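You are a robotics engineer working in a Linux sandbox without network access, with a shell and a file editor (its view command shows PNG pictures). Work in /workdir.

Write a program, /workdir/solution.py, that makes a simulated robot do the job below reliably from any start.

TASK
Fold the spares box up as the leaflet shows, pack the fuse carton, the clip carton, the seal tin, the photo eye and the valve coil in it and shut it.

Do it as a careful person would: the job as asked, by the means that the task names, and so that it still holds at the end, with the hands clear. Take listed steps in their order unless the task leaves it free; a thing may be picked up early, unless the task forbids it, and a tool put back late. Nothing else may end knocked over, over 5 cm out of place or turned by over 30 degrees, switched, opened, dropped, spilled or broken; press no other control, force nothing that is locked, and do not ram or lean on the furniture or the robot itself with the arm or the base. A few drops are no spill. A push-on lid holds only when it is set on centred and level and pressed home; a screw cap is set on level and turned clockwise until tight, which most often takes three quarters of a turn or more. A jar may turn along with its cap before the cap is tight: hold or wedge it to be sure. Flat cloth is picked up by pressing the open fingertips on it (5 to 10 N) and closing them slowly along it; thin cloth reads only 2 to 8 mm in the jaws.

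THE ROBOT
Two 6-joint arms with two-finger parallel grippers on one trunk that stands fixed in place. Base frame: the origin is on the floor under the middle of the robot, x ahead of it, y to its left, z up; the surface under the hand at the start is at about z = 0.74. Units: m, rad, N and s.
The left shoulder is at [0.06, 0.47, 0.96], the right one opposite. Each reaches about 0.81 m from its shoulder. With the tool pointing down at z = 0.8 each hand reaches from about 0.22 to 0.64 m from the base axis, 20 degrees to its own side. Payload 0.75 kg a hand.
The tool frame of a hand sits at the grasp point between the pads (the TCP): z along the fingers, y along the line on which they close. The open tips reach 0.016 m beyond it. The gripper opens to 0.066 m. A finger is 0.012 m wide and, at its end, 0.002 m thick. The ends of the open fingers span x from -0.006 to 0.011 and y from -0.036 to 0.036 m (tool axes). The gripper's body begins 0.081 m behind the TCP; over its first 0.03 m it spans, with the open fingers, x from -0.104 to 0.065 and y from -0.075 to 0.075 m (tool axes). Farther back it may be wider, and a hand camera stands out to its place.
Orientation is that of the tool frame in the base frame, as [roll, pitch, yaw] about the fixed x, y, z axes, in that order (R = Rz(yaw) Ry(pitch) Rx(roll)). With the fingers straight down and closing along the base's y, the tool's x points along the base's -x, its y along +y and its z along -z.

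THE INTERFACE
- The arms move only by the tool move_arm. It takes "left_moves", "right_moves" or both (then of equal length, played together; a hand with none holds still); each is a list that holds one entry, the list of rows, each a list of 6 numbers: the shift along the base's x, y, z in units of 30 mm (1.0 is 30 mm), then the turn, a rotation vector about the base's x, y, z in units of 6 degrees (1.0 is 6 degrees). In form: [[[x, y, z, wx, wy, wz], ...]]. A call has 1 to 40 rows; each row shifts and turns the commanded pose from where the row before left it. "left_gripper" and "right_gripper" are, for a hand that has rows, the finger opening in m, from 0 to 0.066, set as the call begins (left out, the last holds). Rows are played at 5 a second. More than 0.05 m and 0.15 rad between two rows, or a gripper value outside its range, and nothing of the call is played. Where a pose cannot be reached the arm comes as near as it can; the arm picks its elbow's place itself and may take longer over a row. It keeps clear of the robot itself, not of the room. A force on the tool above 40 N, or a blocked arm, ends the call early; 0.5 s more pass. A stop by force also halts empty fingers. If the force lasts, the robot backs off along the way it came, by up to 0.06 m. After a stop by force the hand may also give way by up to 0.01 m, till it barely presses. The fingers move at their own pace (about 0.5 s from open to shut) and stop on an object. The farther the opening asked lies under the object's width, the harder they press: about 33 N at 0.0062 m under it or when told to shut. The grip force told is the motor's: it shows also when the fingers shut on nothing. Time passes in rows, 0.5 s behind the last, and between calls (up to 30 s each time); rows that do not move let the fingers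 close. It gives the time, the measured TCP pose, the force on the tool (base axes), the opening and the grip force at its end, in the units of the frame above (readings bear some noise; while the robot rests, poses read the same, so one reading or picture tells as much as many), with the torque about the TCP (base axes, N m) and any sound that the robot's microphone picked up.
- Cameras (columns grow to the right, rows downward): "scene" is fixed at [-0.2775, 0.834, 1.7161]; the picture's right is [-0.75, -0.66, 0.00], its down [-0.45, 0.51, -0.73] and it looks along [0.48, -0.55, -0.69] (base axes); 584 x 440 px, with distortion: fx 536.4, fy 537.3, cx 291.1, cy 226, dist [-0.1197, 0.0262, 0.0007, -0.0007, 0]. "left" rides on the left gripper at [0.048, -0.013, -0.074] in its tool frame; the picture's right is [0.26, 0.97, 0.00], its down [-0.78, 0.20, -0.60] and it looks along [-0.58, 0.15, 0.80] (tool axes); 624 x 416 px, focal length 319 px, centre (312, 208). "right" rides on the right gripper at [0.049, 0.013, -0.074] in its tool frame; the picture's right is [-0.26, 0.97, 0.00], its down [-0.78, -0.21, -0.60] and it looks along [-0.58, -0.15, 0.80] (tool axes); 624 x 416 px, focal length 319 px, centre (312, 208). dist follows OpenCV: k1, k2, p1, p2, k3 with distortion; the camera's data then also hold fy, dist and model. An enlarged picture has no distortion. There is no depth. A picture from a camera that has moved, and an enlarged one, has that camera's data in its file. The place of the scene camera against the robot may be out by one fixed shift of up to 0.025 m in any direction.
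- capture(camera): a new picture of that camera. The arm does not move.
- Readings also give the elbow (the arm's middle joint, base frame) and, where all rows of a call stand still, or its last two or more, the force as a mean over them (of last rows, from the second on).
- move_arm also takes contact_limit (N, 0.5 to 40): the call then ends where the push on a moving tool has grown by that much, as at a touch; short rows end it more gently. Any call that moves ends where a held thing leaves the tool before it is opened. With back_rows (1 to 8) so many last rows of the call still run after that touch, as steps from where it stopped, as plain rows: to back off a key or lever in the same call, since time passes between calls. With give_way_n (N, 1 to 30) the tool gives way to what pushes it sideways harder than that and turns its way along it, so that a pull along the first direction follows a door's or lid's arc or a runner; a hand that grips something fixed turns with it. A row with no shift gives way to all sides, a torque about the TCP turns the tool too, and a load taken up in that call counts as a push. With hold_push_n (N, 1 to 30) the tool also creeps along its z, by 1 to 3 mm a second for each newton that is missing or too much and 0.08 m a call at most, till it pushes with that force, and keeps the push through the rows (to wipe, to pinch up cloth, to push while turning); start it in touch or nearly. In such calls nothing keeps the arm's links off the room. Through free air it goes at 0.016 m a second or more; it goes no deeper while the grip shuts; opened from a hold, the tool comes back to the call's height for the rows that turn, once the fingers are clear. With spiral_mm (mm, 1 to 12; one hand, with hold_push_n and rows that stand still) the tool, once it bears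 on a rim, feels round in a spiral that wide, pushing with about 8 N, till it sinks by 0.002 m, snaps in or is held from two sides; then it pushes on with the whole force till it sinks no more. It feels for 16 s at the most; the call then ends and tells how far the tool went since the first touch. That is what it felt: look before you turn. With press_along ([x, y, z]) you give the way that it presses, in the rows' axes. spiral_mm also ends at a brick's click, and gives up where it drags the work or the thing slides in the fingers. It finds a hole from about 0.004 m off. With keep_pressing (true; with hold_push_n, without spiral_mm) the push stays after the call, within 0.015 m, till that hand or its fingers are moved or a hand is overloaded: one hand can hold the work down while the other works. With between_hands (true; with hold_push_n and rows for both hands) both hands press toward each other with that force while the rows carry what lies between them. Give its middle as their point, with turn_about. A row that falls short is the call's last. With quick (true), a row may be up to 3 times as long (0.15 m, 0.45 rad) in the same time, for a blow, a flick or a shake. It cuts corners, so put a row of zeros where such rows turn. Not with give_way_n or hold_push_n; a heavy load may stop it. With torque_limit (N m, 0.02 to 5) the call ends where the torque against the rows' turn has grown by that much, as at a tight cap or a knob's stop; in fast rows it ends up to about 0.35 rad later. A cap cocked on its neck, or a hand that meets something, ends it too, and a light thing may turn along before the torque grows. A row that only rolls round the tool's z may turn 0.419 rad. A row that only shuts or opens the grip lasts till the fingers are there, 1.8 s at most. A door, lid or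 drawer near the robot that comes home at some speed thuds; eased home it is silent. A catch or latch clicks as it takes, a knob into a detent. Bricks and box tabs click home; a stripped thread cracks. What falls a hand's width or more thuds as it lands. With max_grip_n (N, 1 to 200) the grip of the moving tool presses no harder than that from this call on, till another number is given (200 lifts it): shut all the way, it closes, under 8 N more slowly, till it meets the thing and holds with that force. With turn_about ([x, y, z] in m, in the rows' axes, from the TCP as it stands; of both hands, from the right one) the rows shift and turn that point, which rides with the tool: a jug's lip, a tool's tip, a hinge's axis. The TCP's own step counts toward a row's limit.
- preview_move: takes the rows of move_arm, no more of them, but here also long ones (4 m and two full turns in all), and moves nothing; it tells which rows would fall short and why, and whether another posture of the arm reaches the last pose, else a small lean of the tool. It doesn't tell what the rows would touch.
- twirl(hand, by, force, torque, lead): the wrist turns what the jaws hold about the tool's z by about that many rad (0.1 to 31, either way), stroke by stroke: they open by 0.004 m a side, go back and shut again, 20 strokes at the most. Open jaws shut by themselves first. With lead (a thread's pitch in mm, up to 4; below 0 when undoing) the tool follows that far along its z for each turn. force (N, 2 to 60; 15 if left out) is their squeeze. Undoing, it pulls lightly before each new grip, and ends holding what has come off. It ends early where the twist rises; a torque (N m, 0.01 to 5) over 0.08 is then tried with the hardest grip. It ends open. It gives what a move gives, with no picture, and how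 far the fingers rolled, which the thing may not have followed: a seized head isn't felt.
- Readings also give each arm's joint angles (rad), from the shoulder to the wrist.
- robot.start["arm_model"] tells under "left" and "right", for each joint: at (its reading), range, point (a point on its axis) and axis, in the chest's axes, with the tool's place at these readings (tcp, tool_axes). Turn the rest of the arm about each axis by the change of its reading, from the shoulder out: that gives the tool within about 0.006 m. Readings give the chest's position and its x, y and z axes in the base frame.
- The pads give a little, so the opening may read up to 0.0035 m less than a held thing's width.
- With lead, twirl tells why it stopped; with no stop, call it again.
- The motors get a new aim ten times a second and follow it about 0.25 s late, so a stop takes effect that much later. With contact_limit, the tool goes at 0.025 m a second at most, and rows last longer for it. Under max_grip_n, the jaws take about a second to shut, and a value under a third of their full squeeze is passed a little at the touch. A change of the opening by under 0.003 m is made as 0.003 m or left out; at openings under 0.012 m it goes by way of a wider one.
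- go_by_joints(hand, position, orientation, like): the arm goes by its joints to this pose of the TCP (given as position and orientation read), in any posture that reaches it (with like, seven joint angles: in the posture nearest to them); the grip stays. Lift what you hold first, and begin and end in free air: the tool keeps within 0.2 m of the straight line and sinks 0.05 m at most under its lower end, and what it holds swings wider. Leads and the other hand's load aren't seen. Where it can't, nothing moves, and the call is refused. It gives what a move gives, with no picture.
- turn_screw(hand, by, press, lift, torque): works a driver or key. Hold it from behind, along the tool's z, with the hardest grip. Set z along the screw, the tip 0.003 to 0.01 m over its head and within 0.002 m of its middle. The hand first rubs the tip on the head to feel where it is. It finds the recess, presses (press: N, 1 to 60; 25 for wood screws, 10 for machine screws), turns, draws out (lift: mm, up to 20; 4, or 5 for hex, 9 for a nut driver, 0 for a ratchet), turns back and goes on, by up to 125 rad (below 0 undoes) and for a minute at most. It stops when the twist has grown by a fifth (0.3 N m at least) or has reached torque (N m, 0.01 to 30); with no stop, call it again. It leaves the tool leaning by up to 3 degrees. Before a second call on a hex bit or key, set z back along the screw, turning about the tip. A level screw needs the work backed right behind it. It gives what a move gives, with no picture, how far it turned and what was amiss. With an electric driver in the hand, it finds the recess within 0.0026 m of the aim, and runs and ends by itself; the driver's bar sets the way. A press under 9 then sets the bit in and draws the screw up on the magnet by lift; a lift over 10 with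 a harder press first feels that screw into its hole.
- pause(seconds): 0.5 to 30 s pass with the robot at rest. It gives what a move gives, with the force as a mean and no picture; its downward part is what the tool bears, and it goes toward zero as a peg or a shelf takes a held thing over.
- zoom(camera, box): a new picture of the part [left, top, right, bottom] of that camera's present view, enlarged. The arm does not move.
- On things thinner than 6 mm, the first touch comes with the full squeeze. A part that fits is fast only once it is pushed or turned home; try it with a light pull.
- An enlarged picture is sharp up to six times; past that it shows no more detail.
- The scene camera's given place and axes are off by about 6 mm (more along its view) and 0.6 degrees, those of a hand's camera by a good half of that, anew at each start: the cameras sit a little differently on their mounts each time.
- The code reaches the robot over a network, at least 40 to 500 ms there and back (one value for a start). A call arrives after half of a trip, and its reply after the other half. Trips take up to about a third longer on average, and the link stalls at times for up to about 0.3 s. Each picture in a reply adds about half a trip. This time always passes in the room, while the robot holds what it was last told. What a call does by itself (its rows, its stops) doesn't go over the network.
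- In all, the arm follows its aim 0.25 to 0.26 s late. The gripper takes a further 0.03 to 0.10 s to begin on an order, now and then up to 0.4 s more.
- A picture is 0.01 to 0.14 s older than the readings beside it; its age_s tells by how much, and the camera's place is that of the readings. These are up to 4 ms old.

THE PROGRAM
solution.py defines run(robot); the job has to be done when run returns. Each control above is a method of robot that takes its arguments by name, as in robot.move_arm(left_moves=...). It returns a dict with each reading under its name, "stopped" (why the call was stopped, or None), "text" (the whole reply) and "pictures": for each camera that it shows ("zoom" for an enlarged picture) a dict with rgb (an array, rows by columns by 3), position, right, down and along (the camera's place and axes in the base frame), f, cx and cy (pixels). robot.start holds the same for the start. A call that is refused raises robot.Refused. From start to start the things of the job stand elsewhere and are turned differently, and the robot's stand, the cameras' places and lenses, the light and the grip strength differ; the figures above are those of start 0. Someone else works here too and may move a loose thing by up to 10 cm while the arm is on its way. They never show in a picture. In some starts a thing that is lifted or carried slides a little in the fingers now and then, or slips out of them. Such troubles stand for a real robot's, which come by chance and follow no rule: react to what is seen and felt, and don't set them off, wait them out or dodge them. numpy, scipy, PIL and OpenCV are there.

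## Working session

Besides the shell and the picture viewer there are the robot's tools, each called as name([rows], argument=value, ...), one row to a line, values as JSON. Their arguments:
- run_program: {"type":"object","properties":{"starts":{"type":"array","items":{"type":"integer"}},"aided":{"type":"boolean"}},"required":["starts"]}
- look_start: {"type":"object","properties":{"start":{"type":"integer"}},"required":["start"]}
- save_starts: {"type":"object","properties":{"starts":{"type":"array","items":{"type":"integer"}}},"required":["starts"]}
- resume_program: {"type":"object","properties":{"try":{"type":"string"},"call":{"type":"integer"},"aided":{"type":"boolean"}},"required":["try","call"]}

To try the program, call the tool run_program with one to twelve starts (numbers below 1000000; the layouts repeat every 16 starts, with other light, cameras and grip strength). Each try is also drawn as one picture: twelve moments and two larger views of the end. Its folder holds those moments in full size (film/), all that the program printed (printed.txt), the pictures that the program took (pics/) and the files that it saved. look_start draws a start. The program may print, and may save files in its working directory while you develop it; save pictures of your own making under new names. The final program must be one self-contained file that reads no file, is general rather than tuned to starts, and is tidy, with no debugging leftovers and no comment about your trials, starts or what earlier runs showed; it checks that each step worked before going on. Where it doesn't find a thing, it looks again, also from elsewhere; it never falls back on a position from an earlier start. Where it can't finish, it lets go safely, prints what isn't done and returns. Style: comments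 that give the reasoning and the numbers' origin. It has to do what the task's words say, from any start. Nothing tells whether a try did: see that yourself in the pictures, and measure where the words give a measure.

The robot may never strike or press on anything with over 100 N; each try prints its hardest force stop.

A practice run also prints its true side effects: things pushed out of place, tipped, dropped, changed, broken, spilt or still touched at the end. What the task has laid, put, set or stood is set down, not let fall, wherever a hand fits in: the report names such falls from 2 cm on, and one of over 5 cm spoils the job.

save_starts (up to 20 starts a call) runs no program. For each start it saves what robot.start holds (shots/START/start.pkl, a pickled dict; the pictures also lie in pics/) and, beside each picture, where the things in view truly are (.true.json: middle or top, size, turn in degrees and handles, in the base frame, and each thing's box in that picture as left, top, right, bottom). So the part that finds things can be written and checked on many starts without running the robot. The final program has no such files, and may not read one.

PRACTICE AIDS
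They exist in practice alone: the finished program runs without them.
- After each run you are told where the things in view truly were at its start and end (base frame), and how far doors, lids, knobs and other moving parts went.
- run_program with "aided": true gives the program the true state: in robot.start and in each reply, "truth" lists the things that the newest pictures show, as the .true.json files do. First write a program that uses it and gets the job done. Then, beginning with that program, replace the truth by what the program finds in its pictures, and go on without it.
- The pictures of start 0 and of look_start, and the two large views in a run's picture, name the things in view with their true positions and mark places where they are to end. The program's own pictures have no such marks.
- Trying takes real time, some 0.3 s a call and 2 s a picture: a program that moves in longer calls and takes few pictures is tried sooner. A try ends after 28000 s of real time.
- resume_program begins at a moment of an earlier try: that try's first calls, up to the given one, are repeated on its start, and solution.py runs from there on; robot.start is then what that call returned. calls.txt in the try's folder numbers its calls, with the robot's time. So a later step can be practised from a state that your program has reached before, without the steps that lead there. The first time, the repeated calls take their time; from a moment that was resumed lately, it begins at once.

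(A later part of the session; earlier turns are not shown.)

```bash
cd /workdir && cat src/a_geometry.py src/b_hand.py src/c_arm.py
```

```text
"""Fold the spares box as its leaflet shows, pack the five parts and shut it.

Lengths are in millimetres and forces in newtons. Angles are in degrees, but for joint
angles, rotation vectors and yaws, which are in radians. The work frame is the robot's base
frame lifted to the table top. Poses are 4 x 4 matrices.

The plan follows from how the card and the arms behave:
- A crease keeps only about 0.6 of the angle at which it was held for some seconds. So every
  panel is folded well past square and held there, and then stands by itself.
- The box weighs next to nothing, so one hand pins it while the other folds.
- The arms are read some degrees wrong and their joints stick. The flat blank is a target of
  known size, so the hand cameras first use it to calibrate both arms.
- After every step a hand camera measures the box, and a step that fell short is done again.
"""
from collections import namedtuple
from itertools import count, islice, product

import cv2
import numpy as np
from scipy.ndimage import map_coordinates
from scipy.optimize import least_squares

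TABLE_HEIGHT = 740.0
X, Y, UP = np.eye(3)


class Trouble(Exception):
    """A step could not be carried out as planned."""


# --------------------------------------------------------------------------------- geometry

def vec(*values):
    return np.array(values, float)


def sind(angle):
    return np.sin(np.radians(angle))


def cosd(angle):
    return np.cos(np.radians(angle))


def length(v):
    return np.linalg.norm(v, axis=-1)


def unit(v):
    return np.asarray(v, float) / length(v)[..., None]


def cross(a, b):
    return vec(a[1] * b[2] - a[2] * b[1], a[2] * b[0] - a[0] * b[2], a[0] * b[1] - a[1] * b[0])


def wrapped(angle):
    return (angle + np.pi) % (2 * np.pi) - np.pi


def angle_about(axis, a, b):
    """The turn about the axis that brings a in line with b."""
    return np.arctan2(axis @ cross(a, b), a @ b - (a @ axis) * (b @ axis))


def rotation(v):
    return cv2.Rodrigues(np.asarray(v, float))[0]


def rotation_vector(R):
    return cv2.Rodrigues(np.ascontiguousarray(R))[0].ravel()


def pose(R=np.eye(3), p=0):
    T = np.eye(4)
    T[:3, :3], T[:3, 3] = R, p
    return T


def turn_about(point, v):
    R = rotation(v)
    return pose(R, point - R @ point)


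def inverse(T):
    return pose(T[:3, :3].T, -T[:3, :3].T @ T[:3, 3])


def apply(T, points):
    return np.asarray(points) @ T[:3, :3].T + T[:3, 3]


def nudge(v):
    """The pose for a shift and a rotation vector; twist() is its inverse."""
    return pose(rotation(v[3:]), v[:3])


def twist(T):
    return np.r_[T[:3, 3], rotation_vector(T[:3, :3])]


def difference(A, B):
    """Shift and rotation vector that lead from A to B, in the work frame's axes."""
    return np.r_[B[:3, 3] - A[:3, 3], rotation_vector(B[:3, :3] @ A[:3, :3].T)]


def shifted(T, shift):
    return pose(T[:3, :3], T[:3, 3] + shift)


def lifted(T, height):
    return shifted(T, height * UP)


def backed(T, distance):
    return shifted(T, -distance * T[:3, 2])


def on_table(x, y, yaw):
    return pose(rotation(yaw * UP), (x, y, 0))


def ray(angle):
    """A direction in the y-z plane, turned from y toward z."""
    return vec(0, cosd(angle), sind(angle))


def jacobian(f, x, steps):
    base = f(x)
    return np.stack([(f(x + d) - base) / d.sum() for d in np.diag(steps)], axis=-1)
# ------------------------------------------------------------------------------ hand's shape
# In tool axes, from the data sheet's outline and from what the hand cameras show of the hands.

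OPEN = 66.0
TIP = vec(3, 0, 16)  # middle of the fingers' end, which is 10 mm broad
BODY = [((-30, -75, -111), (30, 75, -76)),  # finger rail
        ((30, -32, -105), (65, 32, -66)),  # camera
        ((-110, -28, -140), (-30, 28, -90)),  # bracket opposite the camera
        ((-35, -38, -225), (35, 38, -100))]  # motor
BODY_POINTS = np.array([p for low, high in BODY for p in product(*np.linspace(low, high, 4).T)])
WRIST = vec(0, 0, -200)


def finger_bounds(back):
    """A finger's section so far behind its end: x from, x to, pad, outer face."""
    return (np.maximum(-28, -2 - 0.42 * back), np.minimum(28, 8 + 0.33 * back),
            0.105 * back, np.minimum(26, 1.5 + 0.51 * back))


def hand_points(T, width):
    back = np.linspace(0, 91, 8)
    x0, x1, pad, outer = finger_bounds(back)
    fingers = [np.c_[x, side * (width / 2 + y), TIP[2] - back]
               for x in (x0, x1) for y in (pad, outer) for side in (1, -1)]
    return apply(T, np.vstack([BODY_POINTS, *fingers]))


def clearance(T, width, points):
    """How far the points stay from a hand at T (below zero: inside it)."""
    p = apply(inverse(T), points)
    x, y, back = p[:, 0], abs(p[:, 1]) - width / 2, TIP[2] - p[:, 2]
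    x0, x1, pad, outer = finger_bounds(np.maximum(back, 0))
    gaps = [0.9 * np.max([x0 - x, x - x1, pad - y, y - outer, -back, back - 94], axis=0)]
    gaps += [np.maximum(low - p, p - high).max(axis=1) for low, high in BODY]
    return np.min(gaps, initial=99)


def tool_axes(z, camera):
    """Tool axes with the fingers along z and the camera on the given side."""
    z = unit(z)
    x = unit(camera - (camera @ z) * z)
    return np.stack([x, cross(z, x), z], axis=1)


def low_corner(R):
    """The part of the fingers' end that meets a level surface first."""
    return TIP + 5 * np.clip(-8 * R[2, 0], -1, 1) * X


def tip_at(point, R):
    return pose(R, point - R @ low_corner(R))
# -------------------------------------------------------------------------------------- arms

JOINTS = [0, 1, 3, 4, 5, 6]  # the third of the seven readings belongs to no joint
# Each joint rests this far (rad) short of its command, held by friction, and gives way to a
# load like a spring (N mm / rad). Both as measured on these arms, from shoulder to wrist.
SLACK = vec(0.0028, 0.0125, 0.0075, 0.004, 0.0055, 0.003)
STIFFNESS = 1000 * vec(62, 285, 240, 90, 125, 10)
SAG = 10.0  # an arm's weight bends it as this force at its wrist would
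PLATFORM = vec(180, 110)  # the robot keeps its hands off its platform, which ends at this x and z
BLOCKED = 20.0  # friction alone reads as up to 15 N; a hand that feels more has met something
REACH = 585.0  # shoulder to wrist; at 606 mm the elbow is straight and steers no more


class Arm:
    """One arm: its kinematics, its calibration and the state of its commands."""

    def __init__(self, start, name):
        self.name = name
        self.side = 1 if name == 'left' else -1
        model = start['arm_model'][name]
        chest = (1000 * start['chest position'][2] - TABLE_HEIGHT) * UP
        self.home = np.array(model['at'])[JOINTS]
        self.limits = np.array(model['range'])[JOINTS]
        self.points = 1000 * np.array(model['point'])[JOINTS] + chest
        self.axes = unit(np.array(model['axis'])[JOINTS])
        x, _, z = np.array(model['tool_axes'])
        self.home_tool = pose(tool_axes(z, x), 1000 * np.array(model['tcp']) + chest)
        self.shoulder = self.points[1]
        self.read(start)

        tcp = 1000 * np.array(start[name + '_position']) - TABLE_HEIGHT * UP
        roll, pitch, yaw = start[name + '_orientation']
        axes = rotation(yaw * UP) @ rotation(pitch * Y) @ rotation(roll * X)
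        lens = start['pictures'][name]
        camera = pose(tool_axes(lens['along'], np.array(lens['right'])),
                      1000 * np.array(lens['position']) - TABLE_HEIGHT * UP)
        self.mount = inverse(pose(axes, tcp)) @ camera
        self.calibrate(np.zeros(18))

        self.aim = self.q  # the readings that the last move was to end at
        self.sent = self.q + self.sag(self.q)  # the joints' present order
        self.command = self.chain(self.sent)[-1]  # the same as a pose, which the next row starts from
        self.way = np.zeros(6)  # the way each joint went last
        self.push = np.zeros(3)  # the force that the hand is to exert
        self.touch = TIP  # where on the tool that force acts
        self.load = np.zeros(6)  # the part of the joints' order that makes it
        self.cargo = 0  # the opening at which it holds a part, if it does

    def read(self, reply):
        self.q = np.array(reply[self.name + '_joint angles'])[JOINTS]
        self.width = 1000 * reply[self.name + '_gripper_width']
        self.force = np.array(reply[self.name + '_force'])
        self.grip = reply[self.name + '_grip_force']

    def calibrate(self, errors):
        """Errors: six joint offsets, then the twists of the arm's stand and of its camera."""
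        self.errors = errors
        self.stand = shifted(turn_about(self.shoulder, errors[9:12]), errors[6:9])
        self.eye = self.mount @ nudge(errors[12:])

    def chain(self, q):
        """What the joints do to each link, and last the tool's pose as the robot reckons it."""
        links = [np.eye(4)]
        for point, axis, turn in zip(self.points, self.axes, q - self.home):
            links.append(links[-1] @ turn_about(point, axis * turn))
        return links[:6] + [links[6] @ self.home_tool]

    def tool(self, q=None):
        return self.stand @ self.chain((self.q if q is None else q) + self.errors[:6])[-1]

    def aimed(self):
        return self.tool(self.aim)

    def camera(self, q=None):
        return self.tool(q) @ self.eye

    def levers(self, q, point):
        """How a point of the tool moves with each joint."""
        *links, tool = self.chain(q)
        point = apply(tool, point)
        return np.array([cross(link[:3, :3] @ axis, point - apply(link, on_axis))
                         for link, axis, on_axis in zip(links, self.axes, self.points)])

    def give(self, q, point, force):
        """How far past q the joints are ordered to exert that force at a point of the tool."""
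        return self.levers(q, point) @ force / STIFFNESS

    def sag(self, q):
        return self.give(q, WRIST, SAG * UP)

    def span(self, T):
        """Distance from shoulder to wrist."""
        return length(apply(T, WRIST) - apply(self.stand, self.shoulder))

    def solve(self, T):
        """Joint readings for the pose, with the elbow up and the wrist bent down; or None."""
        move = inverse(self.stand) @ T @ inverse(self.home_tool)
        a, (_, shoulder, elbow, _, wrist, _) = self.axes, self.points
        goal = apply(move, wrist) - shoulder
        upper, fore = elbow - shoulder, wrist - elbow
        cosine = (goal @ goal - upper @ upper - fore @ fore) / (2 * length(upper) * length(fore))
        if abs(cosine) > 0.999:
            return None
        q = np.zeros(6)
        q[0] = angle_about(a[0], upper + fore, goal)
        bent = angle_about(a[2], upper, fore)
        q[2] = np.sign(bent) * np.arccos(cosine) - bent
        R = rotation(a[0] * q[0])
        q[1] = angle_about(a[1], upper + rotation(a[2] * q[2]) @ fore, R.T @ goal)
        # The last three axes meet in the wrist and make up the rest of the turn.
        rest = (R @ rotation(a[1] * q[1]) @ rotation(a[2] * q[2])).T @ move[:3, :3]
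        bent = angle_about(a[4], a[3], a[5])
        q[4] = np.sign(bent) * np.arccos(np.clip(a[3] @ rest @ a[5], -1, 1)) - bent
        R = rotation(a[4] * q[4])
        q[3] = angle_about(a[3], R @ a[5], rest @ a[5])
        q[5] = angle_about(a[5], a[4], (rotation(a[3] * q[3]) @ R).T @ rest @ a[4])
        q = wrapped(q + self.home - self.errors[:6])
        return q if (q > self.limits[:, 0]).all() and (q < self.limits[:, 1]).all() else None

    def ease(self, T, press=0):
        """The smallest margin of a pose, in millimetres or degrees; it should be above zero.

        A wrist that is nearly straight or far rolled may flip over between two rows. To press,
        the hand is ordered down and toward the robot, and even that order must clear the platform.
        """
        q = self.solve(T)
        if q is None:
            return -99
        roll, bend, spin = np.degrees(abs(q[3:]))
        ordered = hand_points(self.chain(q + self.give(q, TIP, -press * UP))[-1], OPEN)
        room = (ordered[:, ::2] - PLATFORM).max(axis=1).min()
        return min(REACH - self.span(T), bend - 14, (85 - roll) / 2, (165 - spin) / 2, room)

    def follow(self, poses):
        path = [self.solve(T) for T in poses]
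        if any(q is None for q in path):
            raise Trouble(f'the {self.name} arm cannot reach that far')
        if len(path) > 1 and abs(np.diff(path, axis=0)).max() > np.pi:
            raise Trouble(f'the {self.name} wrist cannot turn that far')
        return path

    def line(self, T, pace=15, start=None):
        """A straight path to T, with at most pace mm and 0.1 rad to a row."""
        A = self.aimed() if start is None else start
        d = difference(A, T)
        rows = int(max(length(d[:3]) / pace, length(d[3:]) / 0.1)) + 1
        return self.follow([pose(rotation(t * d[3:]) @ A[:3, :3], A[:3, 3] + t * d[:3])
                            for t in np.arange(1, rows + 1) / rows])

    def carry(self, q, point):
        """The first three joints alone bring the TCP to the point, so the wrist cannot flip."""
        q = q.copy()
        for _ in range(6):
            J = self.levers(q, np.zeros(3))[:3]
            q[:3] += np.linalg.solve(J @ J.T + 100 * np.eye(3), J @ (point - self.tool(q)[:3, 3]))
        return q

    def glide(self, start, end):
        """Through free air: the TCP on a straight line, the wrist's joints evenly."""
        a, b = self.tool(start)[:3, 3], self.tool(end)[:3, 3]
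        rows = int(max(abs(end - start).max() / 0.14, length(b - a) / 40)) + 1
        return [self.carry(start + t * (end - start), a + t * (b - a)) for t in np.arange(1, rows + 1) / rows]

    def commands(self, path, forces, take_up):
        """Tool poses to order so that the joints really pass the path and push as asked.

        Every joint that is to move is ordered past its goal by its slack. With take_up an
        extra first row only takes up that slack, so that all joints set off together.
        """
        free = self.sent - self.load
        at = self.aim if self.load.any() else self.q
        orders = []
        for k, q in enumerate(path):
            moves = abs(q - at) > 0.0011  # one step of the readings
            self.way = np.where(moves, np.sign(q - at), self.way)
            lead = self.sag(q) + self.way * SLACK
            if take_up and k == 0:
                orders.append(np.where(moves, at + lead, free) + self.load)
            at, free = np.where(moves, q, at), np.where(moves, q + lead, free)
            self.push = forces[min(k, len(forces) - 1)]
            self.load = self.give(q, self.touch, self.push)
            orders.append(free + self.load)
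        self.sent, self.aim = orders[-1], path[-1]
        return [self.chain(q)[-1] for q in orders]

    def infer_order(self, before):
        """Rows are only steps, and the robot may cut them short, so their sum drifts.

        A joint that has moved sits at the edge of its slack, and any other lies within it.
        """
        lag = self.sent - self.q - self.sag(self.q)
        miss = lag - self.way * SLACK
        doubt = np.clip(0.3 * miss, -SLACK, SLACK)  # friction is not the same twice
        moved = (self.q - before) * self.way > 0.001
        self.sent = self.sent - np.where(moved, miss - doubt, lag - np.clip(lag, -SLACK, SLACK))
        self.command = self.chain(self.sent)[-1]

    def spring(self, shift):
        """The force that it takes to bend the arm by that shift of its fingertips."""
        levers = self.levers(self.q, TIP)
        return np.linalg.solve(levers.T @ (levers / STIFFNESS[:, None]), shift)

    def trim_press(self):
        """Have the next row make up for a press that is clearly off; friction blurs it by 8 N."""
        excess = self.force[2] + self.push[2]
        if self.push[2] < 0 and not -8 < excess < 12:
            self.command = self.chain(self.sent - self.give(self.q, TIP, (excess - 3 * np.sign(excess)) * UP))[-1]
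            return True
        return False

    def forget_command(self):
        self.aim = self.sent = self.q
        self.way, self.load, self.push = np.zeros(6), np.zeros(6), np.zeros(3)


class Rig:
    """Both arms, and every call to the robot."""

    def __init__(self, robot):
        self.robot = robot
        self.left, self.right = self.arms = [Arm(robot.start, n) for n in ('left', 'right')]
        self.clicks = 0

    def note(self, reply):
        for arm in self.arms:
            arm.read(reply)
        self.clicks += str(reply.get('heard', '')).count('click')
        return reply

    def send(self, poses, grip, options):
        """Order the poses, cut into rows under the limits of 50 mm and 0.15 rad.

        Returns why the robot stopped, or None.
        """
        rows = {arm: [] for arm in poses}
        for goals in zip(*poses.values()):
            steps = [difference(arm.command, T) for arm, T in zip(poses, goals)]
            parts = int(max(max(length(d[:3]) / 48, length(d[3:]) / 0.145) for d in steps)) + 1
            for arm, T, d in zip(poses, goals, steps):
                rows[arm] += [(np.r_[d[:3] / 30, np.degrees(d[3:]) / 6] / parts).tolist()] * parts
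                arm.command = T
        widths = {arm.name + '_gripper': float(np.clip(w / 1000, 0, 0.066)) for arm, w in grip.items()}
        for k in range(0, max(map(len, rows.values())), 40):
            moves = {arm.name + '_moves': [rows[arm][k:k + 40]] for arm in rows}
            clenched = [arm for arm in self.arms if arm.width < 0.7 and arm.grip > 13 and not grip.get(arm)]
            stopped = self.note(self.robot.move_arm(**moves, **widths, **options))['stopped']
            # A force stop just after the last row is not told, but it also slackens empty fingers.
            if not stopped and any(arm.grip < 2 for arm in clenched):
                stopped = 'by force'
            if stopped:
                # After a stop the robot takes the measured poses of both arms as their orders.
                for arm in self.arms:
                    arm.command = arm.chain(arm.q)[-1]
                return stopped
        return None

    def order(self, poses, grip, options):
        """The same, but after a stop a hand that was pinning the box is made to press again."""
        idle = {arm: [arm.command] * 2 for arm in self.arms if arm not in poses}
        stopped = self.send(poses, grip, options)
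        if stopped:
            shut = {arm: 0 for arm in idle if arm.width < 0.7}
            again = idle and self.send(idle, shut, {})
            if not again and any(arm.trim_press() for arm in idle):
                again = self.send(idle, {}, {})
            for arm in self.arms if again else poses:
                arm.forget_command()
        return stopped

    def play(self, paths, grip=None, push=None, take_up=True, learn=True, **options):
        """Move arms along joint paths, one entry to a row.

        grip: openings to set. push: a force for the hand to exert, or one for each row.
        A stop by force is Trouble, unless the hands were told to push.
        """
        rows = max(map(len, paths.values()))
        paths = {arm: list(path) + [path[-1]] * (rows - len(path)) for arm, path in paths.items()}
        before = {arm: arm.q for arm in paths}
        orders = {arm: arm.commands(path, np.atleast_2d((push or {}).get(arm, np.zeros(3))), take_up)
                  for arm, path in paths.items()}
        stopped = self.order(orders, grip or {}, options)
        if any(arm.cargo and (stopped or arm.width < arm.cargo - 4) for arm in paths):
            raise Trouble('a part has slipped or met something')
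        if not stopped:
            for arm in paths:
                if learn and not arm.load.any() and length(arm.force) < BLOCKED:
                    arm.infer_order(before[arm])
        elif 'left the tool' in stopped:  # card that slides out of the fingers is no obstacle
            k = np.argmin(sum(abs(np.array(path) - arm.q).sum(axis=1) for arm, path in paths.items()))
            self.play({arm: path[k:] for arm, path in paths.items()}, grip, None, False, learn, **options)
        elif not push:
            raise Trouble('a hand met something')

    def go(self, arm, T, pace=15, width=None, within=None, **options):
        self.play({arm: arm.line(T, pace)}, None if width is None else {arm: width}, **options)
        if within:
            self.settle(arm, within)

    def settle(self, arm, within, tries=3):
        for _ in range(tries):
            if length(difference(arm.tool(), arm.aimed())[:3]) > within:
                self.play({arm: [arm.aim]}, take_up=False)

    def relax(self, arm):
        """Stop pushing: the arm is ordered to where it is."""
        arm.forget_command()
        arm.sent = arm.q + arm.sag(arm.q)
        self.order({arm: [arm.chain(arm.sent)[-1]]}, {}, {})

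    def squeeze(self, arm, width, force):
        """A row that moves nothing else lasts until the fingers are there."""
        self.order({arm: [arm.command]}, {arm: width}, {'max_grip_n': force})

    def pause(self, seconds):
        self.note(self.robot.pause(seconds=seconds))

    def photograph(self, arm):
        self.pause(0.5)  # the arm follows late, and a picture is older than its readings
        return self.robot.capture(camera=arm.name)['pictures'][arm.name]
```

```bash
cd /workdir && cat src/d_box.py src/e_sight.py
```

```text
# ----------------------------------------------------------------------------------- the box
# Measured on pictures of the flat blank. The box's frame has its origin under the middle of
# the base, y toward the lid and x away from the robot. Hinges lie in the middle of the card.

CARD = 3.0
SIDE_X, END_Y, EAR_Y = 96.4, 81.6, 78.2  # hinges of the sides, the end walls and the ears
TOP_Y, INNER_Y, EDGE_Y = 134.7, 141.5, 192.8  # the front wall's two further hinges, its edge
LID_Y, FLAP_Y, WING_X = 134.5, 287.6, 92.0
SIDE_HEIGHT, WING_DEPTH, FLAP_DEPTH = 53.6, 45.0, 44.4
NEAR, FAR = -1, 1
FRONT, BACK = -1, 1

Panel = namedtuple('Panel', 'parent hinge axis outline')


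def side(u):
    return 'near side' if u == NEAR else 'far side'


def ear(u, v):
    return side(u).replace('side', 'front ear' if v == FRONT else 'back ear')


def wing(u):
    return side(u).replace('side', 'wing')


def blank_panels():
    def whole(*half):
        return [*half, *[(-x, y) for x, y in half[::-1]]]

    panels = {
        'base': (None, (0, 0), X, whole((SIDE_X, -END_Y), (SIDE_X, END_Y))),
        'front wall': ('base', (0, -END_Y), -X, whole((98, -TOP_Y), (98, -END_Y))),
        'wall top': ('front wall', (0, -TOP_Y), -X, whole((94.2, -INNER_Y), (94.2, -TOP_Y))),
        'inner wall': ('wall top', (0, -INNER_Y), -X, whole((91.3, -EDGE_Y), (94.2, -INNER_Y))),
        'back wall': ('base', (0, END_Y), X, whole((96.6, END_Y), (96.6, LID_Y))),
        'lid': ('back wall', (0, LID_Y), X, whole((WING_X, LID_Y), (WING_X, FLAP_Y))),
        'flap': ('lid', (0, FLAP_Y), X, whole((87, FLAP_Y), (75.6, FLAP_Y + FLAP_DEPTH))),
    }
    for u in (NEAR, FAR):
        panels[side(u)] = ('base', (u * SIDE_X, 0), -u * Y, vec(u, 1) * [
            (SIDE_X, -EAR_Y), (150, -EAR_Y), (150, EAR_Y), (SIDE_X, EAR_Y)])
        for v in (FRONT, BACK):
            panels[ear(u, v)] = (side(u), (0, v * EAR_Y), v * X, vec(u, v) * [
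                (99.5, EAR_Y), (148, EAR_Y), (148, 118), (138, 138.2), (99.5, 138.2)])
        panels[wing(u)] = ('lid', (u * WING_X, 0), -u * Y, vec(u, 1) * [
            (WING_X, 139), (110, 147), (125, 165), (137, 189.7), (137, 263), (WING_X, 279.5)])
        panels[side(u).replace('side', 'tab')] = ('inner wall', (0, 0), X, vec(u, -1) * [
            (36, EDGE_Y), (37.5, 195.8), (69.5, 195.8), (71, EDGE_Y)])
    return {name: Panel(parent, vec(*hinge, CARD / 2), axis, np.array(outline, float))
            for name, (parent, hinge, axis, outline) in panels.items()}


PANELS = blank_panels()
HINGES = [name for name in PANELS if name != 'base' and 'tab' not in name]
EARS = [name for name in HINGES if name.endswith(' ear')]
STOPPED = ('front wall', 'wall top', 'back wall', 'lid')  # other panels keep these from going past square


def rims(outline):
    """Start, end and outward normal of each edge of a convex outline."""
    for a, b in zip(outline, np.roll(outline, -1, axis=0)):
        normal = unit(vec(b[1] - a[1], a[0] - b[0]))
        yield a, b, normal * np.sign(normal @ (a - outline.mean(axis=0)))


def panel_points(outline):
    """Points all over a panel, for keeping the hands clear of it."""
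    grid = np.array(list(product(*map(np.arange, outline.min(axis=0), outline.max(axis=0), (9, 9)))))
    for a, _, normal in rims(outline):
        grid = grid[(grid - a) @ normal <= 0]
    points = np.vstack([grid] + [np.linspace(a, b, int(length(b - a) / 5) + 2) for a, b, _ in rims(outline)])
    return np.c_[points, np.full(len(points), CARD / 2)]


POINTS = {name: panel_points(panel.outline) for name, panel in PANELS.items()}


class Box:
    """Where the box lies (x, y, yaw) and how far its creases are folded."""

    def __init__(self, place, angles=None):
        self.place = np.array(place, float)
        self.angles = dict.fromkeys(HINGES, 0.0) | (angles or {})
        # 1 with the lid to the robot's left. The blank is symmetric, so the other case is
        # the same job in a mirror.
        self.hand = 1 if np.cos(self.place[2]) > 0 else -1

    def changed(self, angles=None, place=None):
        box = Box(self.place if place is None else place, self.angles | (angles or {}))
        box.hand = self.hand
        return box

    def frame(self):
        return on_table(*self.place) @ np.diag([self.hand, 1, 1, 1])

    def point(self, p):
        return apply(self.frame(), p)

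    def along(self, v):
        return self.frame()[:3, :3] @ v

    def frames(self):
        frames = {'base': self.frame()}
        for name, panel in list(PANELS.items())[1:]:
            fold = np.radians(self.angles.get(name, 0)) * panel.axis
            frames[name] = frames[panel.parent] @ turn_about(panel.hinge, fold)
        return frames

    def cloud(self):
        return np.vstack([apply(T, POINTS[name]) for name, T in self.frames().items()])


def on_lid(back, lid, r, depth=0):
    """The point r from the lid's hinge and depth to its inside, with these two creases folded."""
    return (vec(0, END_Y, CARD / 2) + (LID_Y - END_Y) * ray(back)
            + r * ray(back + lid) + depth * ray(back + lid + 90))


def on_inner_wall(front, roll, r, share):
    """A point on the inner wall's outside; the wall top takes that share of the whole roll."""
    point = (vec(0, END_Y, CARD / 2) + (TOP_Y - END_Y) * ray(front)
             + (INNER_Y - TOP_Y) * ray(front + min(90, share * roll))
             + r * ray(front + roll) - CARD / 2 * ray(front + roll + 90))
    return point * (1, -1, 1)
# ------------------------------------------------------------------------------------- sight
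# Only the hand cameras are used: they share the errors of the arms that carry them.

GOOD_SHARE = 0.65  # of an outline that has to match; the rest may lie in shade or before other things
Sighting = namedtuple('Sighting', 'arm q camera covariance share')


class View:
    """A hand camera's picture, with the table's colour taken as neutral."""

    def __init__(self, picture, arm, tint=None):
        self.arm, self.q, self.camera = arm, arm.q, arm.camera()
        self.f, self.centre = picture['f'], vec(picture['cx'], picture['cy']) - 0.5
        rgb = cv2.GaussianBlur(picture['rgb'].astype(np.float32), (0, 0), 0.7) + 4
        self.size = vec(rgb.shape[1], rgb.shape[0])
        self.tint = table_tint(rgb) if tint is None else tint
        rgb = rgb / self.tint
        self.rgb = rgb / np.percentile(rgb.mean(axis=2), 70)  # the camera sets its own exposure
        self.light = np.log(self.rgb.mean(axis=2))
        self.warmth = np.log(rgb[..., 0] / rgb[..., 2])  # 0 on the table and 0.5 on card, even in shade

    def project(self, points):
        """Pixels of points given in the camera's frame."""
        return self.centre + self.f * points[..., :2] / np.maximum(points[..., 2:], 1)

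    def rays(self, pixels):
        return np.concatenate([(pixels - self.centre) / self.f, np.ones_like(pixels[..., :1])], axis=-1)

    def ground(self, pixels, height=0):
        """Where the pixels' rays meet a level at that height."""
        rays = self.rays(pixels) @ self.camera[:3, :3].T
        return self.camera[:3, 3] + rays * (height - self.camera[2, 3]) / np.minimum(rays[..., 2:], -0.01)

    def sample(self, pixels):
        """Warmth and light at the pixels, and whether they show card or table.

        What is dark is the robot and tells nothing, nor does what lies off the picture.
        """
        at = np.moveaxis(pixels, -1, 0)[::-1]
        warmth = map_coordinates(self.warmth, at, order=1)
        light = map_coordinates(self.light, at, order=1, cval=-9)
        # Light thrown back by the card warms the black fingers a little, and shaded card far more.
        card = (warmth > 0.22 - 0.17 * np.minimum(light, 0)) & (warmth < 1.0) & (light > -1.7)
        return warmth, light, card, (warmth < 0.17) & (light > -0.7)


def table_tint(rgb):
    """The colour of the table: the largest bright thing in view that has next to no colour."""
    pixels = rgb[::4, ::4].reshape(-1, 3)
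    pixels = pixels[pixels.mean(axis=1) > np.median(pixels.mean(axis=1))]
    warmth = np.log(pixels[:, 0] / pixels[:, 2])
    tint = np.median(pixels[warmth < np.percentile(warmth, 15) + 0.08], axis=0)
    return tint / tint.mean()


def rim_points():
    """Panel number, place and outward normal of points 7 mm apart on all rims."""
    rows = []
    for k, panel in enumerate(PANELS.values()):
        for a, b, normal in rims(panel.outline):
            n = int(length(b - a) / 7)
            rows += [(k, *(a + (b - a) * (i + 0.5) / n), CARD / 2, *normal, 0) for i in range(n)]
    rows = np.array(rows)
    return rows[:, 0].astype(int), rows[:, 1:4], rows[:, 4:]


RIM_PANEL, RIM_POINT, RIM_NORMAL = rim_points()
# Each panel as the planes that bound it: normal and distance.
FACES = [np.array([(0, 0, 1, CARD), (0, 0, -1, 0)] + [(*n, 0, n @ a) for a, _, n in rims(panel.outline)])
         for panel in PANELS.values()]


def seen_frames(box, camera):
    return inverse(camera) @ np.array(list(box.frames().values()))


def card_depth(frames, rays):
    """How far ahead of the camera each ray first meets card; infinite where it does not."""
    depth = np.full(len(rays), np.inf)
    for T, faces in zip(frames, FACES):
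        normals = T[:3, :3] @ faces[:, :3].T
        slopes = rays @ normals
        crossings = (faces[:, 3] + T[:3, 3] @ normals) / np.where(slopes == 0, 1e-9, slopes)
        enter = np.where(slopes < 0, crossings, 0).max(axis=1)
        leave = np.where(slopes >= 0, crossings, np.inf).min(axis=1)
        depth = np.where(enter < leave, np.minimum(depth, enter), depth)
    return depth


class Edges:
    """The rims that a view should show: against the table (outline) or against farther card."""

    def __init__(self, view, frames):
        R, origin = frames[RIM_PANEL, :3, :3], frames[RIM_PANEL, :3, 3]
        middle = np.einsum('nij,nj->ni', R, RIM_POINT) + origin
        outward = np.einsum('nij,nj->ni', R, RIM_NORMAL)
        # Of a rim's two corners, the one counts where a face in view meets a hidden one.
        corner = -CARD / 2 * np.sign((middle * R[:, :, 2]).sum(axis=1) * (middle * outward).sum(axis=1))
        points = middle + corner[:, None] * R[:, :, 2]
        pixels = view.project(points)
        normals = unit((view.project(points + np.cross(outward, R[:, :, 2])) - pixels)[:, ::-1] * (1, -1) + 1e-9)
        normals *= np.sign((normals * (pixels - view.project(middle - outward))).sum(axis=1))[:, None]
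        keep = np.flatnonzero((points[:, 2] > 40) & (abs(pixels - view.centre) < view.size / 2 - 4).all(axis=1))
        inside, outside = (card_depth(frames, view.rays(pixels[keep] + step * normals[keep])) - points[keep, 2]
                           for step in (-0.5, 3))
        shown = (inside > -5) & (outside > 10)
        keep = keep[shown]
        self.view, self.panels, self.outline = view, RIM_PANEL[keep], np.isinf(outside[shown])
        self.points = RIM_POINT[keep] + corner[keep, None] * UP
        self.pixels, self.normals = pixels[keep], normals[keep]

    def moved(self, frames):
        """How many pixels outward the edges would lie with the panels at these frames."""
        T = frames[self.panels]
        points = np.einsum('nij,nj->ni', T[:, :3, :3], self.points) + T[:, :3, 3]
        return ((self.view.project(points) - self.pixels) * self.normals).sum(axis=1)

    def match(self, reach):
        """Offset and strength (0 to 1) of the picture's best edge within reach of each point.

        The third result tells which points are not hidden by the robot.
        """
        steps = np.arange(-reach - 4, reach + 5)
        warmth, light, card, table = self.view.sample(
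            self.pixels[:, None] + steps[:, None] * self.normals[:, None])
        outline = (warmth[:, 2:-4] - warmth[:, 4:-2]) / 0.15 * (card[:, :-6] & table[:, 6:])
        shading = abs(light[:, 2:-4] - light[:, 4:-2]) / 0.12 * (card[:, :-6] & card[:, 6:])
        edge = np.where(self.outline[:, None], outline, shading)
        k = 1 + np.argmax(edge[:, 1:-1] * (1 - 0.5 * (steps[4:-4] / reach) ** 2), axis=1)
        before, peak, after = (edge[np.arange(len(k)), k + i] for i in (-1, 0, 1))
        between = np.clip((after - before) / np.maximum(4 * peak - 2 * before - 2 * after, 1e-6), -1, 1)
        known = (card | table)[:, [reach, reach + 8]].all(axis=1)
        return steps[k + 3] + between, np.clip(peak, 0, 1) ** 2, known

    def agreement(self):
        """For each point in plain view, how well the picture bears it out (0 to 1)."""
        offsets, strength, known = self.match(3)
        return (strength / (1 + (offsets / 2.5) ** 4))[known], self.outline[known]


def fit_edges(view, model, x, expected, spread, reaches):
    """The parameters for which the model's edges lie on the picture's, and their covariance.

    model(x) gives the panels' frames as the camera sees them. Edges are sought ever nearer.
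    """
    for reach in reaches:
        edges = Edges(view, model(x))
        offsets, strength, _ = edges.match(reach)
        J = jacobian(lambda x: edges.moved(model(x)), x, spread / 1000)
        step, noise = np.zeros(len(x)), reach / 5
        for _ in range(6):
            # Neighbouring points err together, so eight of them count as one.
            weights = strength / (noise ** 2 + (offsets - J @ step) ** 2) / 8
            certainty = J.T @ (J * weights[:, None]) + np.diag(spread ** -2.0)
            step = np.linalg.solve(certainty, J.T @ (weights * offsets) - (x - expected) / spread ** 2)
        x = x + step
    return x, np.linalg.inv(certainty)


def outline_share(view, frames):
    """How much of the outline in view lies where it should; nothing if too little is in view."""
    agreement, outline = Edges(view, frames).agreement()
    return agreement[outline].mean() if outline.sum() >= 25 else 0


def sight_blank(view, box):
    """Where the camera truly is against the flat blank."""
    def model(x):
        return seen_frames(box, view.camera @ nudge(x))

    x, covariance = fit_edges(view, model, np.zeros(6), 0, np.repeat((15, 0.06), 3), (40, 40, 24, 12, 6, 3, 2))
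    camera = inverse(on_table(*box.place)) @ view.camera @ nudge(x)
    return Sighting(view.arm, view.q, camera, covariance, outline_share(view, model(x)))


def measure_box(view, box, unsure=()):
    """The box as the view shows it, starting from the expected one; or None.

    Creases that were folded before may have crept by 2 degrees. The unsure ones, just worked
    on, may stand anywhere. The calibrated camera is good to 0.5 mm and 0.1 degrees.
    """
    names = [name for name in HINGES if name in unsure or box.angles[name]]
    expected = np.r_[np.zeros(6), box.place, [box.angles[name] for name in names]]
    spread = np.r_[np.repeat((0.5, 0.002), 3), 20, 20, 0.1, [15 if name in unsure else 2 for name in names]]

    def shape(x):
        return box.changed(dict(zip(names, x[9:])), x[6:9])

    def model(x):
        return seen_frames(shape(x), view.camera @ nudge(x[:6]))

    pixels = np.mgrid[:view.size[0]:6, :view.size[1]:6].reshape(2, -1).T
    _, _, card, table = view.sample(pixels)

    def score(x, k, angle):
        """Print on the card makes edges too, so it also counts what the shape would cover."""
        frames = model(np.r_[x[:k], angle, x[k + 1:]])
        covered = np.isfinite(card_depth(frames, view.rays(pixels)))
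        return ((Edges(view, frames).agreement()[0] - 0.4).sum() - abs(angle - expected[k]) / 20
                + card[covered].sum() - 2 * table[covered].sum())

    x, _ = fit_edges(view, model, expected, expected, spread, (30, 16, 8, 4))
    for k, name in enumerate(names, 9):  # a panel comes before those that hang on it
        if name in unsure:
            least = -60 if name in EARS else 0
            most = 93 if name in STOPPED else max(100, expected[k] + 40)
            x[k] = max([min(x[k], most), *np.arange(least, most, 3)], key=lambda angle: score(x, k, angle))
    x, _ = fit_edges(view, model, x, expected, spread, (5, 3, 3))
    return shape(x) if outline_share(view, model(x)) > GOOD_SHARE else None


def search_box(view, box, yaws):
    """Where a box of this shape may lie, best guess first, one for each yaw.

    The picture is laid onto the table in 4 mm cells and compared with the box's outline.
    """
    cell, corner = 4, vec(-200, -800)
    grid = corner + cell * np.indices((300, 400)).transpose(1, 2, 0)
    _, _, card, table = view.sample(view.project(apply(inverse(view.camera), np.dstack([grid, 0 * grid[..., 0]]))))
    evidence = card.astype(np.float32) - table
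    lens, guesses = view.camera[:3, 3], []
    for yaw in yaws:
        shape = np.zeros((181, 181), np.uint8)
        for name, T in box.changed(place=(*box.place[:2], yaw)).frames().items():
            points = apply(T, POINTS[name])
            points = lens + (points - lens) * lens[2] / np.maximum(lens[2] - points[:, 2:], 50)
            cells = np.rint((points[:, :2] - box.place[:2]) / cell).astype(np.int32) + 90
            cv2.fillConvexPoly(shape, cv2.convexHull(cells[:, ::-1].copy()), 1)
        pattern = 2 * shape.astype(np.float32) - cv2.dilate(shape, np.ones((13, 13)))  # card, ringed by table
        scores = cv2.matchTemplate(evidence, pattern, cv2.TM_CCORR)
        best = vec(*np.unravel_index(scores.argmax(), scores.shape))
        guesses.append((scores.max(), (*(corner + cell * (best + 90)), yaw)))
    return [place for _, place in sorted(guesses, reverse=True)]


# What an arm's calibration may be out by: joint offsets (the wrist's are the large ones),
# then shift and turn of its stand, then shift and turn of its camera.
ERROR_SPREAD = np.r_[0.012, 0.012, 0.012, 0.05, 0.05, 0.012, np.repeat((7, 0.008, 3, 0.007), 3)]


def calibration_views(arm, box, number):
    """Joint readings for views of the blank that tell most about the arm's errors."""
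    random, candidates = np.random.default_rng(0), []
    for _ in range(5000):
        target = box.point((random.uniform(-90, 90), random.uniform(-140, 260), 0))
        heading = angle_about(UP, X, target - arm.shoulder) + random.uniform(-1.5, 1.5)
        R = rotation(heading * UP) @ rotation(random.uniform(2.4, np.pi) * Y) @ rotation(random.uniform(-3, 3) * UP)
        lens = pose(R) @ arm.eye
        T = pose(R, target - random.uniform(220, 340) * lens[:3, 2] - lens[:3, 3])
        steep, free = lens[2, 2] < -0.65, T[2, 3] > 100 and 270 < T[0, 3] < box.place[0] + 50
        if steep and free and arm.ease(T) > 5:
            candidates.append(arm.solve(T))
        if len(candidates) == 70:
            break
    errors = arm.errors

    def slopes(q):
        def change(errors):
            arm.calibrate(errors)
            return twist(inverse(camera) @ arm.camera(q)) / np.repeat((1.5, 0.004), 3)

        arm.calibrate(errors)
        camera = arm.camera(q)
        return jacobian(change, errors, ERROR_SPREAD / 1000)

    gains = [J.T @ J for J in map(slopes, candidates)]
    arm.calibrate(errors)
    certainty, chosen = np.diag(ERROR_SPREAD ** -2), []
    for _ in range(min(number, len(candidates))):
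        k = np.argmax([np.linalg.slogdet(certainty + gain)[1] for gain in gains])
        certainty = certainty + gains.pop(k)
        chosen.append(candidates.pop(k))
    return sorted(chosen, key=lambda q: q[5])


def adjust(arms, sightings, place):
    """Calibrate the arms so that all sightings of the blank agree.

    Returns where the blank lies, and by how many standard deviations each sighting is off.
    """
    floor = np.diag(np.repeat((0.5, 0.0015), 3) ** 2)  # what no calibration explains: flex, reading steps
    scales = [np.linalg.cholesky(np.linalg.inv(s.covariance + floor)).T for s in sightings]
    spread = np.r_[ERROR_SPREAD, ERROR_SPREAD, 100, 100, 0.3]

    def misfit(x):
        for arm, errors in zip(arms, (x[:18], x[18:36])):
            arm.calibrate(errors)
        blank = on_table(*x[36:])
        return np.concatenate([(x - np.r_[np.zeros(36), place]) / spread] + [
            scale @ twist(inverse(blank @ s.camera) @ s.arm.camera(s.q)) for s, scale in zip(sightings, scales)])

    x = least_squares(misfit, np.r_[arms[0].errors, arms[1].errors, place],
                      loss='soft_l1', f_scale=2, x_scale=spread, ftol=1e-4).x
    return x[36:], length(misfit(x)[39:].reshape(-1, 6))


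# The parts in the task's order. Size: of the coloured body, without plug or pins. Hue: in
# degrees, None for black. Slot: x and row in the box. Three narrow parts share the right row
# and two broad ones the left, which leaves room for a finger on both sides of each.
Part = namedtuple('Part', 'name size hue slot')
RED, ORANGE, GREEN, BLUE = 0, 23, 135, 220
PARTS = [Part('fuse carton', (56, 36, 20), RED, (0, -1)),
         Part('clip carton', (60, 40, 20), BLUE, (32, 1)),
         Part('seal tin', (47, 47, 18), GREEN, (-32, 1)),
         Part('photo eye', (44, 30, 20), ORANGE, (48, -1)),
         Part('valve coil', (36, 30, 21), None, (-48, -1))]
Lie = namedtuple('Lie', 'pose size')  # the pose's origin is under the part's middle, x along it
AROUND = np.array([(cosd(a), sind(a)) for a in range(0, 360, 15)])


def is_round(size):
    return size[0] == size[1]


def corners(size):
    outline = AROUND if is_round(size) else product((-1, 1), repeat=2)
    return np.array([(x / 2, y / 2, z) for x, y in outline for z in (0, 1)]) * size


def colour_mask(view, hue):
    hues, saturation, value = cv2.split(cv2.cvtColor(view.rgb.astype(np.float32), cv2.COLOR_RGB2HSV))

    def near(hue, spread):
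        return (abs((hues - hue + 180) % 360 - 180) < spread) & (saturation > 0.23) & (value > 0.1)

    if hue is None:
        return (value < 0.55) & (saturation * value < 0.12)
    if hue != ORANGE:
        return near(hue, 11 if hue == RED else 30)
    # The nearer a pixel comes to the card's hue of 31, the stronger its colour has to be.
    # Where red blurs into card it makes orange, too.
    return (near(hue, 11) & (saturation * value * (31 - hues) > 2.4)
            & (cv2.dilate(near(RED, 11).astype(np.uint8), np.ones((5, 5))) == 0))


def blobs(view, hue):
    """Convex hulls of the patches of that colour.

    Shaded rims of the card are black too, and may tie a black part to other dark things. So
    those patches are also given without what is thinner than 5 and than 9 pixels.
    """
    mask = cv2.morphologyEx(colour_mask(view, hue).astype(np.uint8), cv2.MORPH_CLOSE, np.ones((3, 3)))
    for thinnest in (1, 5, 9) if hue is None else (1,):
        thick = cv2.morphologyEx(mask, cv2.MORPH_OPEN, cv2.getStructuringElement(cv2.MORPH_ELLIPSE, (thinnest,) * 2))
        for contour in cv2.findContours(thick, cv2.RETR_EXTERNAL, cv2.CHAIN_APPROX_SIMPLE)[0]:
            yield cv2.convexHull(contour)[:, 0].astype(float)


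def measure_part(view, part):
    """How the part lies, from the blob of its colour whose hull fits its shape; or None."""
    to_camera, (long, broad, high) = inverse(view.camera), part.size
    best, lie = 1.8, None  # a blurred edge is off by up to 1 mm; a partly hidden part by more
    for hull in blobs(view, part.hue):
        middle = view.ground((hull.min(axis=0) + hull.max(axis=0)) / 2, high / 2)
        pixel = apply(to_camera, middle)[2] / view.f
        extent = np.ptp(hull, axis=0).max() * pixel
        within_reach = 170 < middle[0] < 760 and abs(middle[1]) < 660
        if not (within_reach and 0.8 * broad < extent < 2.2 * long and 0 < hull.min() and (hull < view.size - 1).all()):
            continue
        support = (hull @ AROUND.T).max(axis=0) + 0.5  # the hull joins the pixels' middles
        # A part that has fallen may lie on its side; that has to fit clearly better.
        for size, handicap in ((part.size, 0), ((long, high, broad), 0.5)):
            def misfit(x, points=corners(size)):
                pixels = view.project(apply(to_camera @ on_table(*x), points))
                return ((pixels @ AROUND.T).max(axis=0) - support) * pixel

            for yaw in (0, 0.8, 1.6, 2.4):
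                x = least_squares(misfit, (*middle[:2], yaw), x_scale=(1, 1, 0.05), ftol=1e-3, max_nfev=15).x
                error = np.sqrt(np.mean(misfit(x) ** 2)) + handicap
                if error < best:
                    best, lie = error, Lie(on_table(*x), size)
    return lie
```

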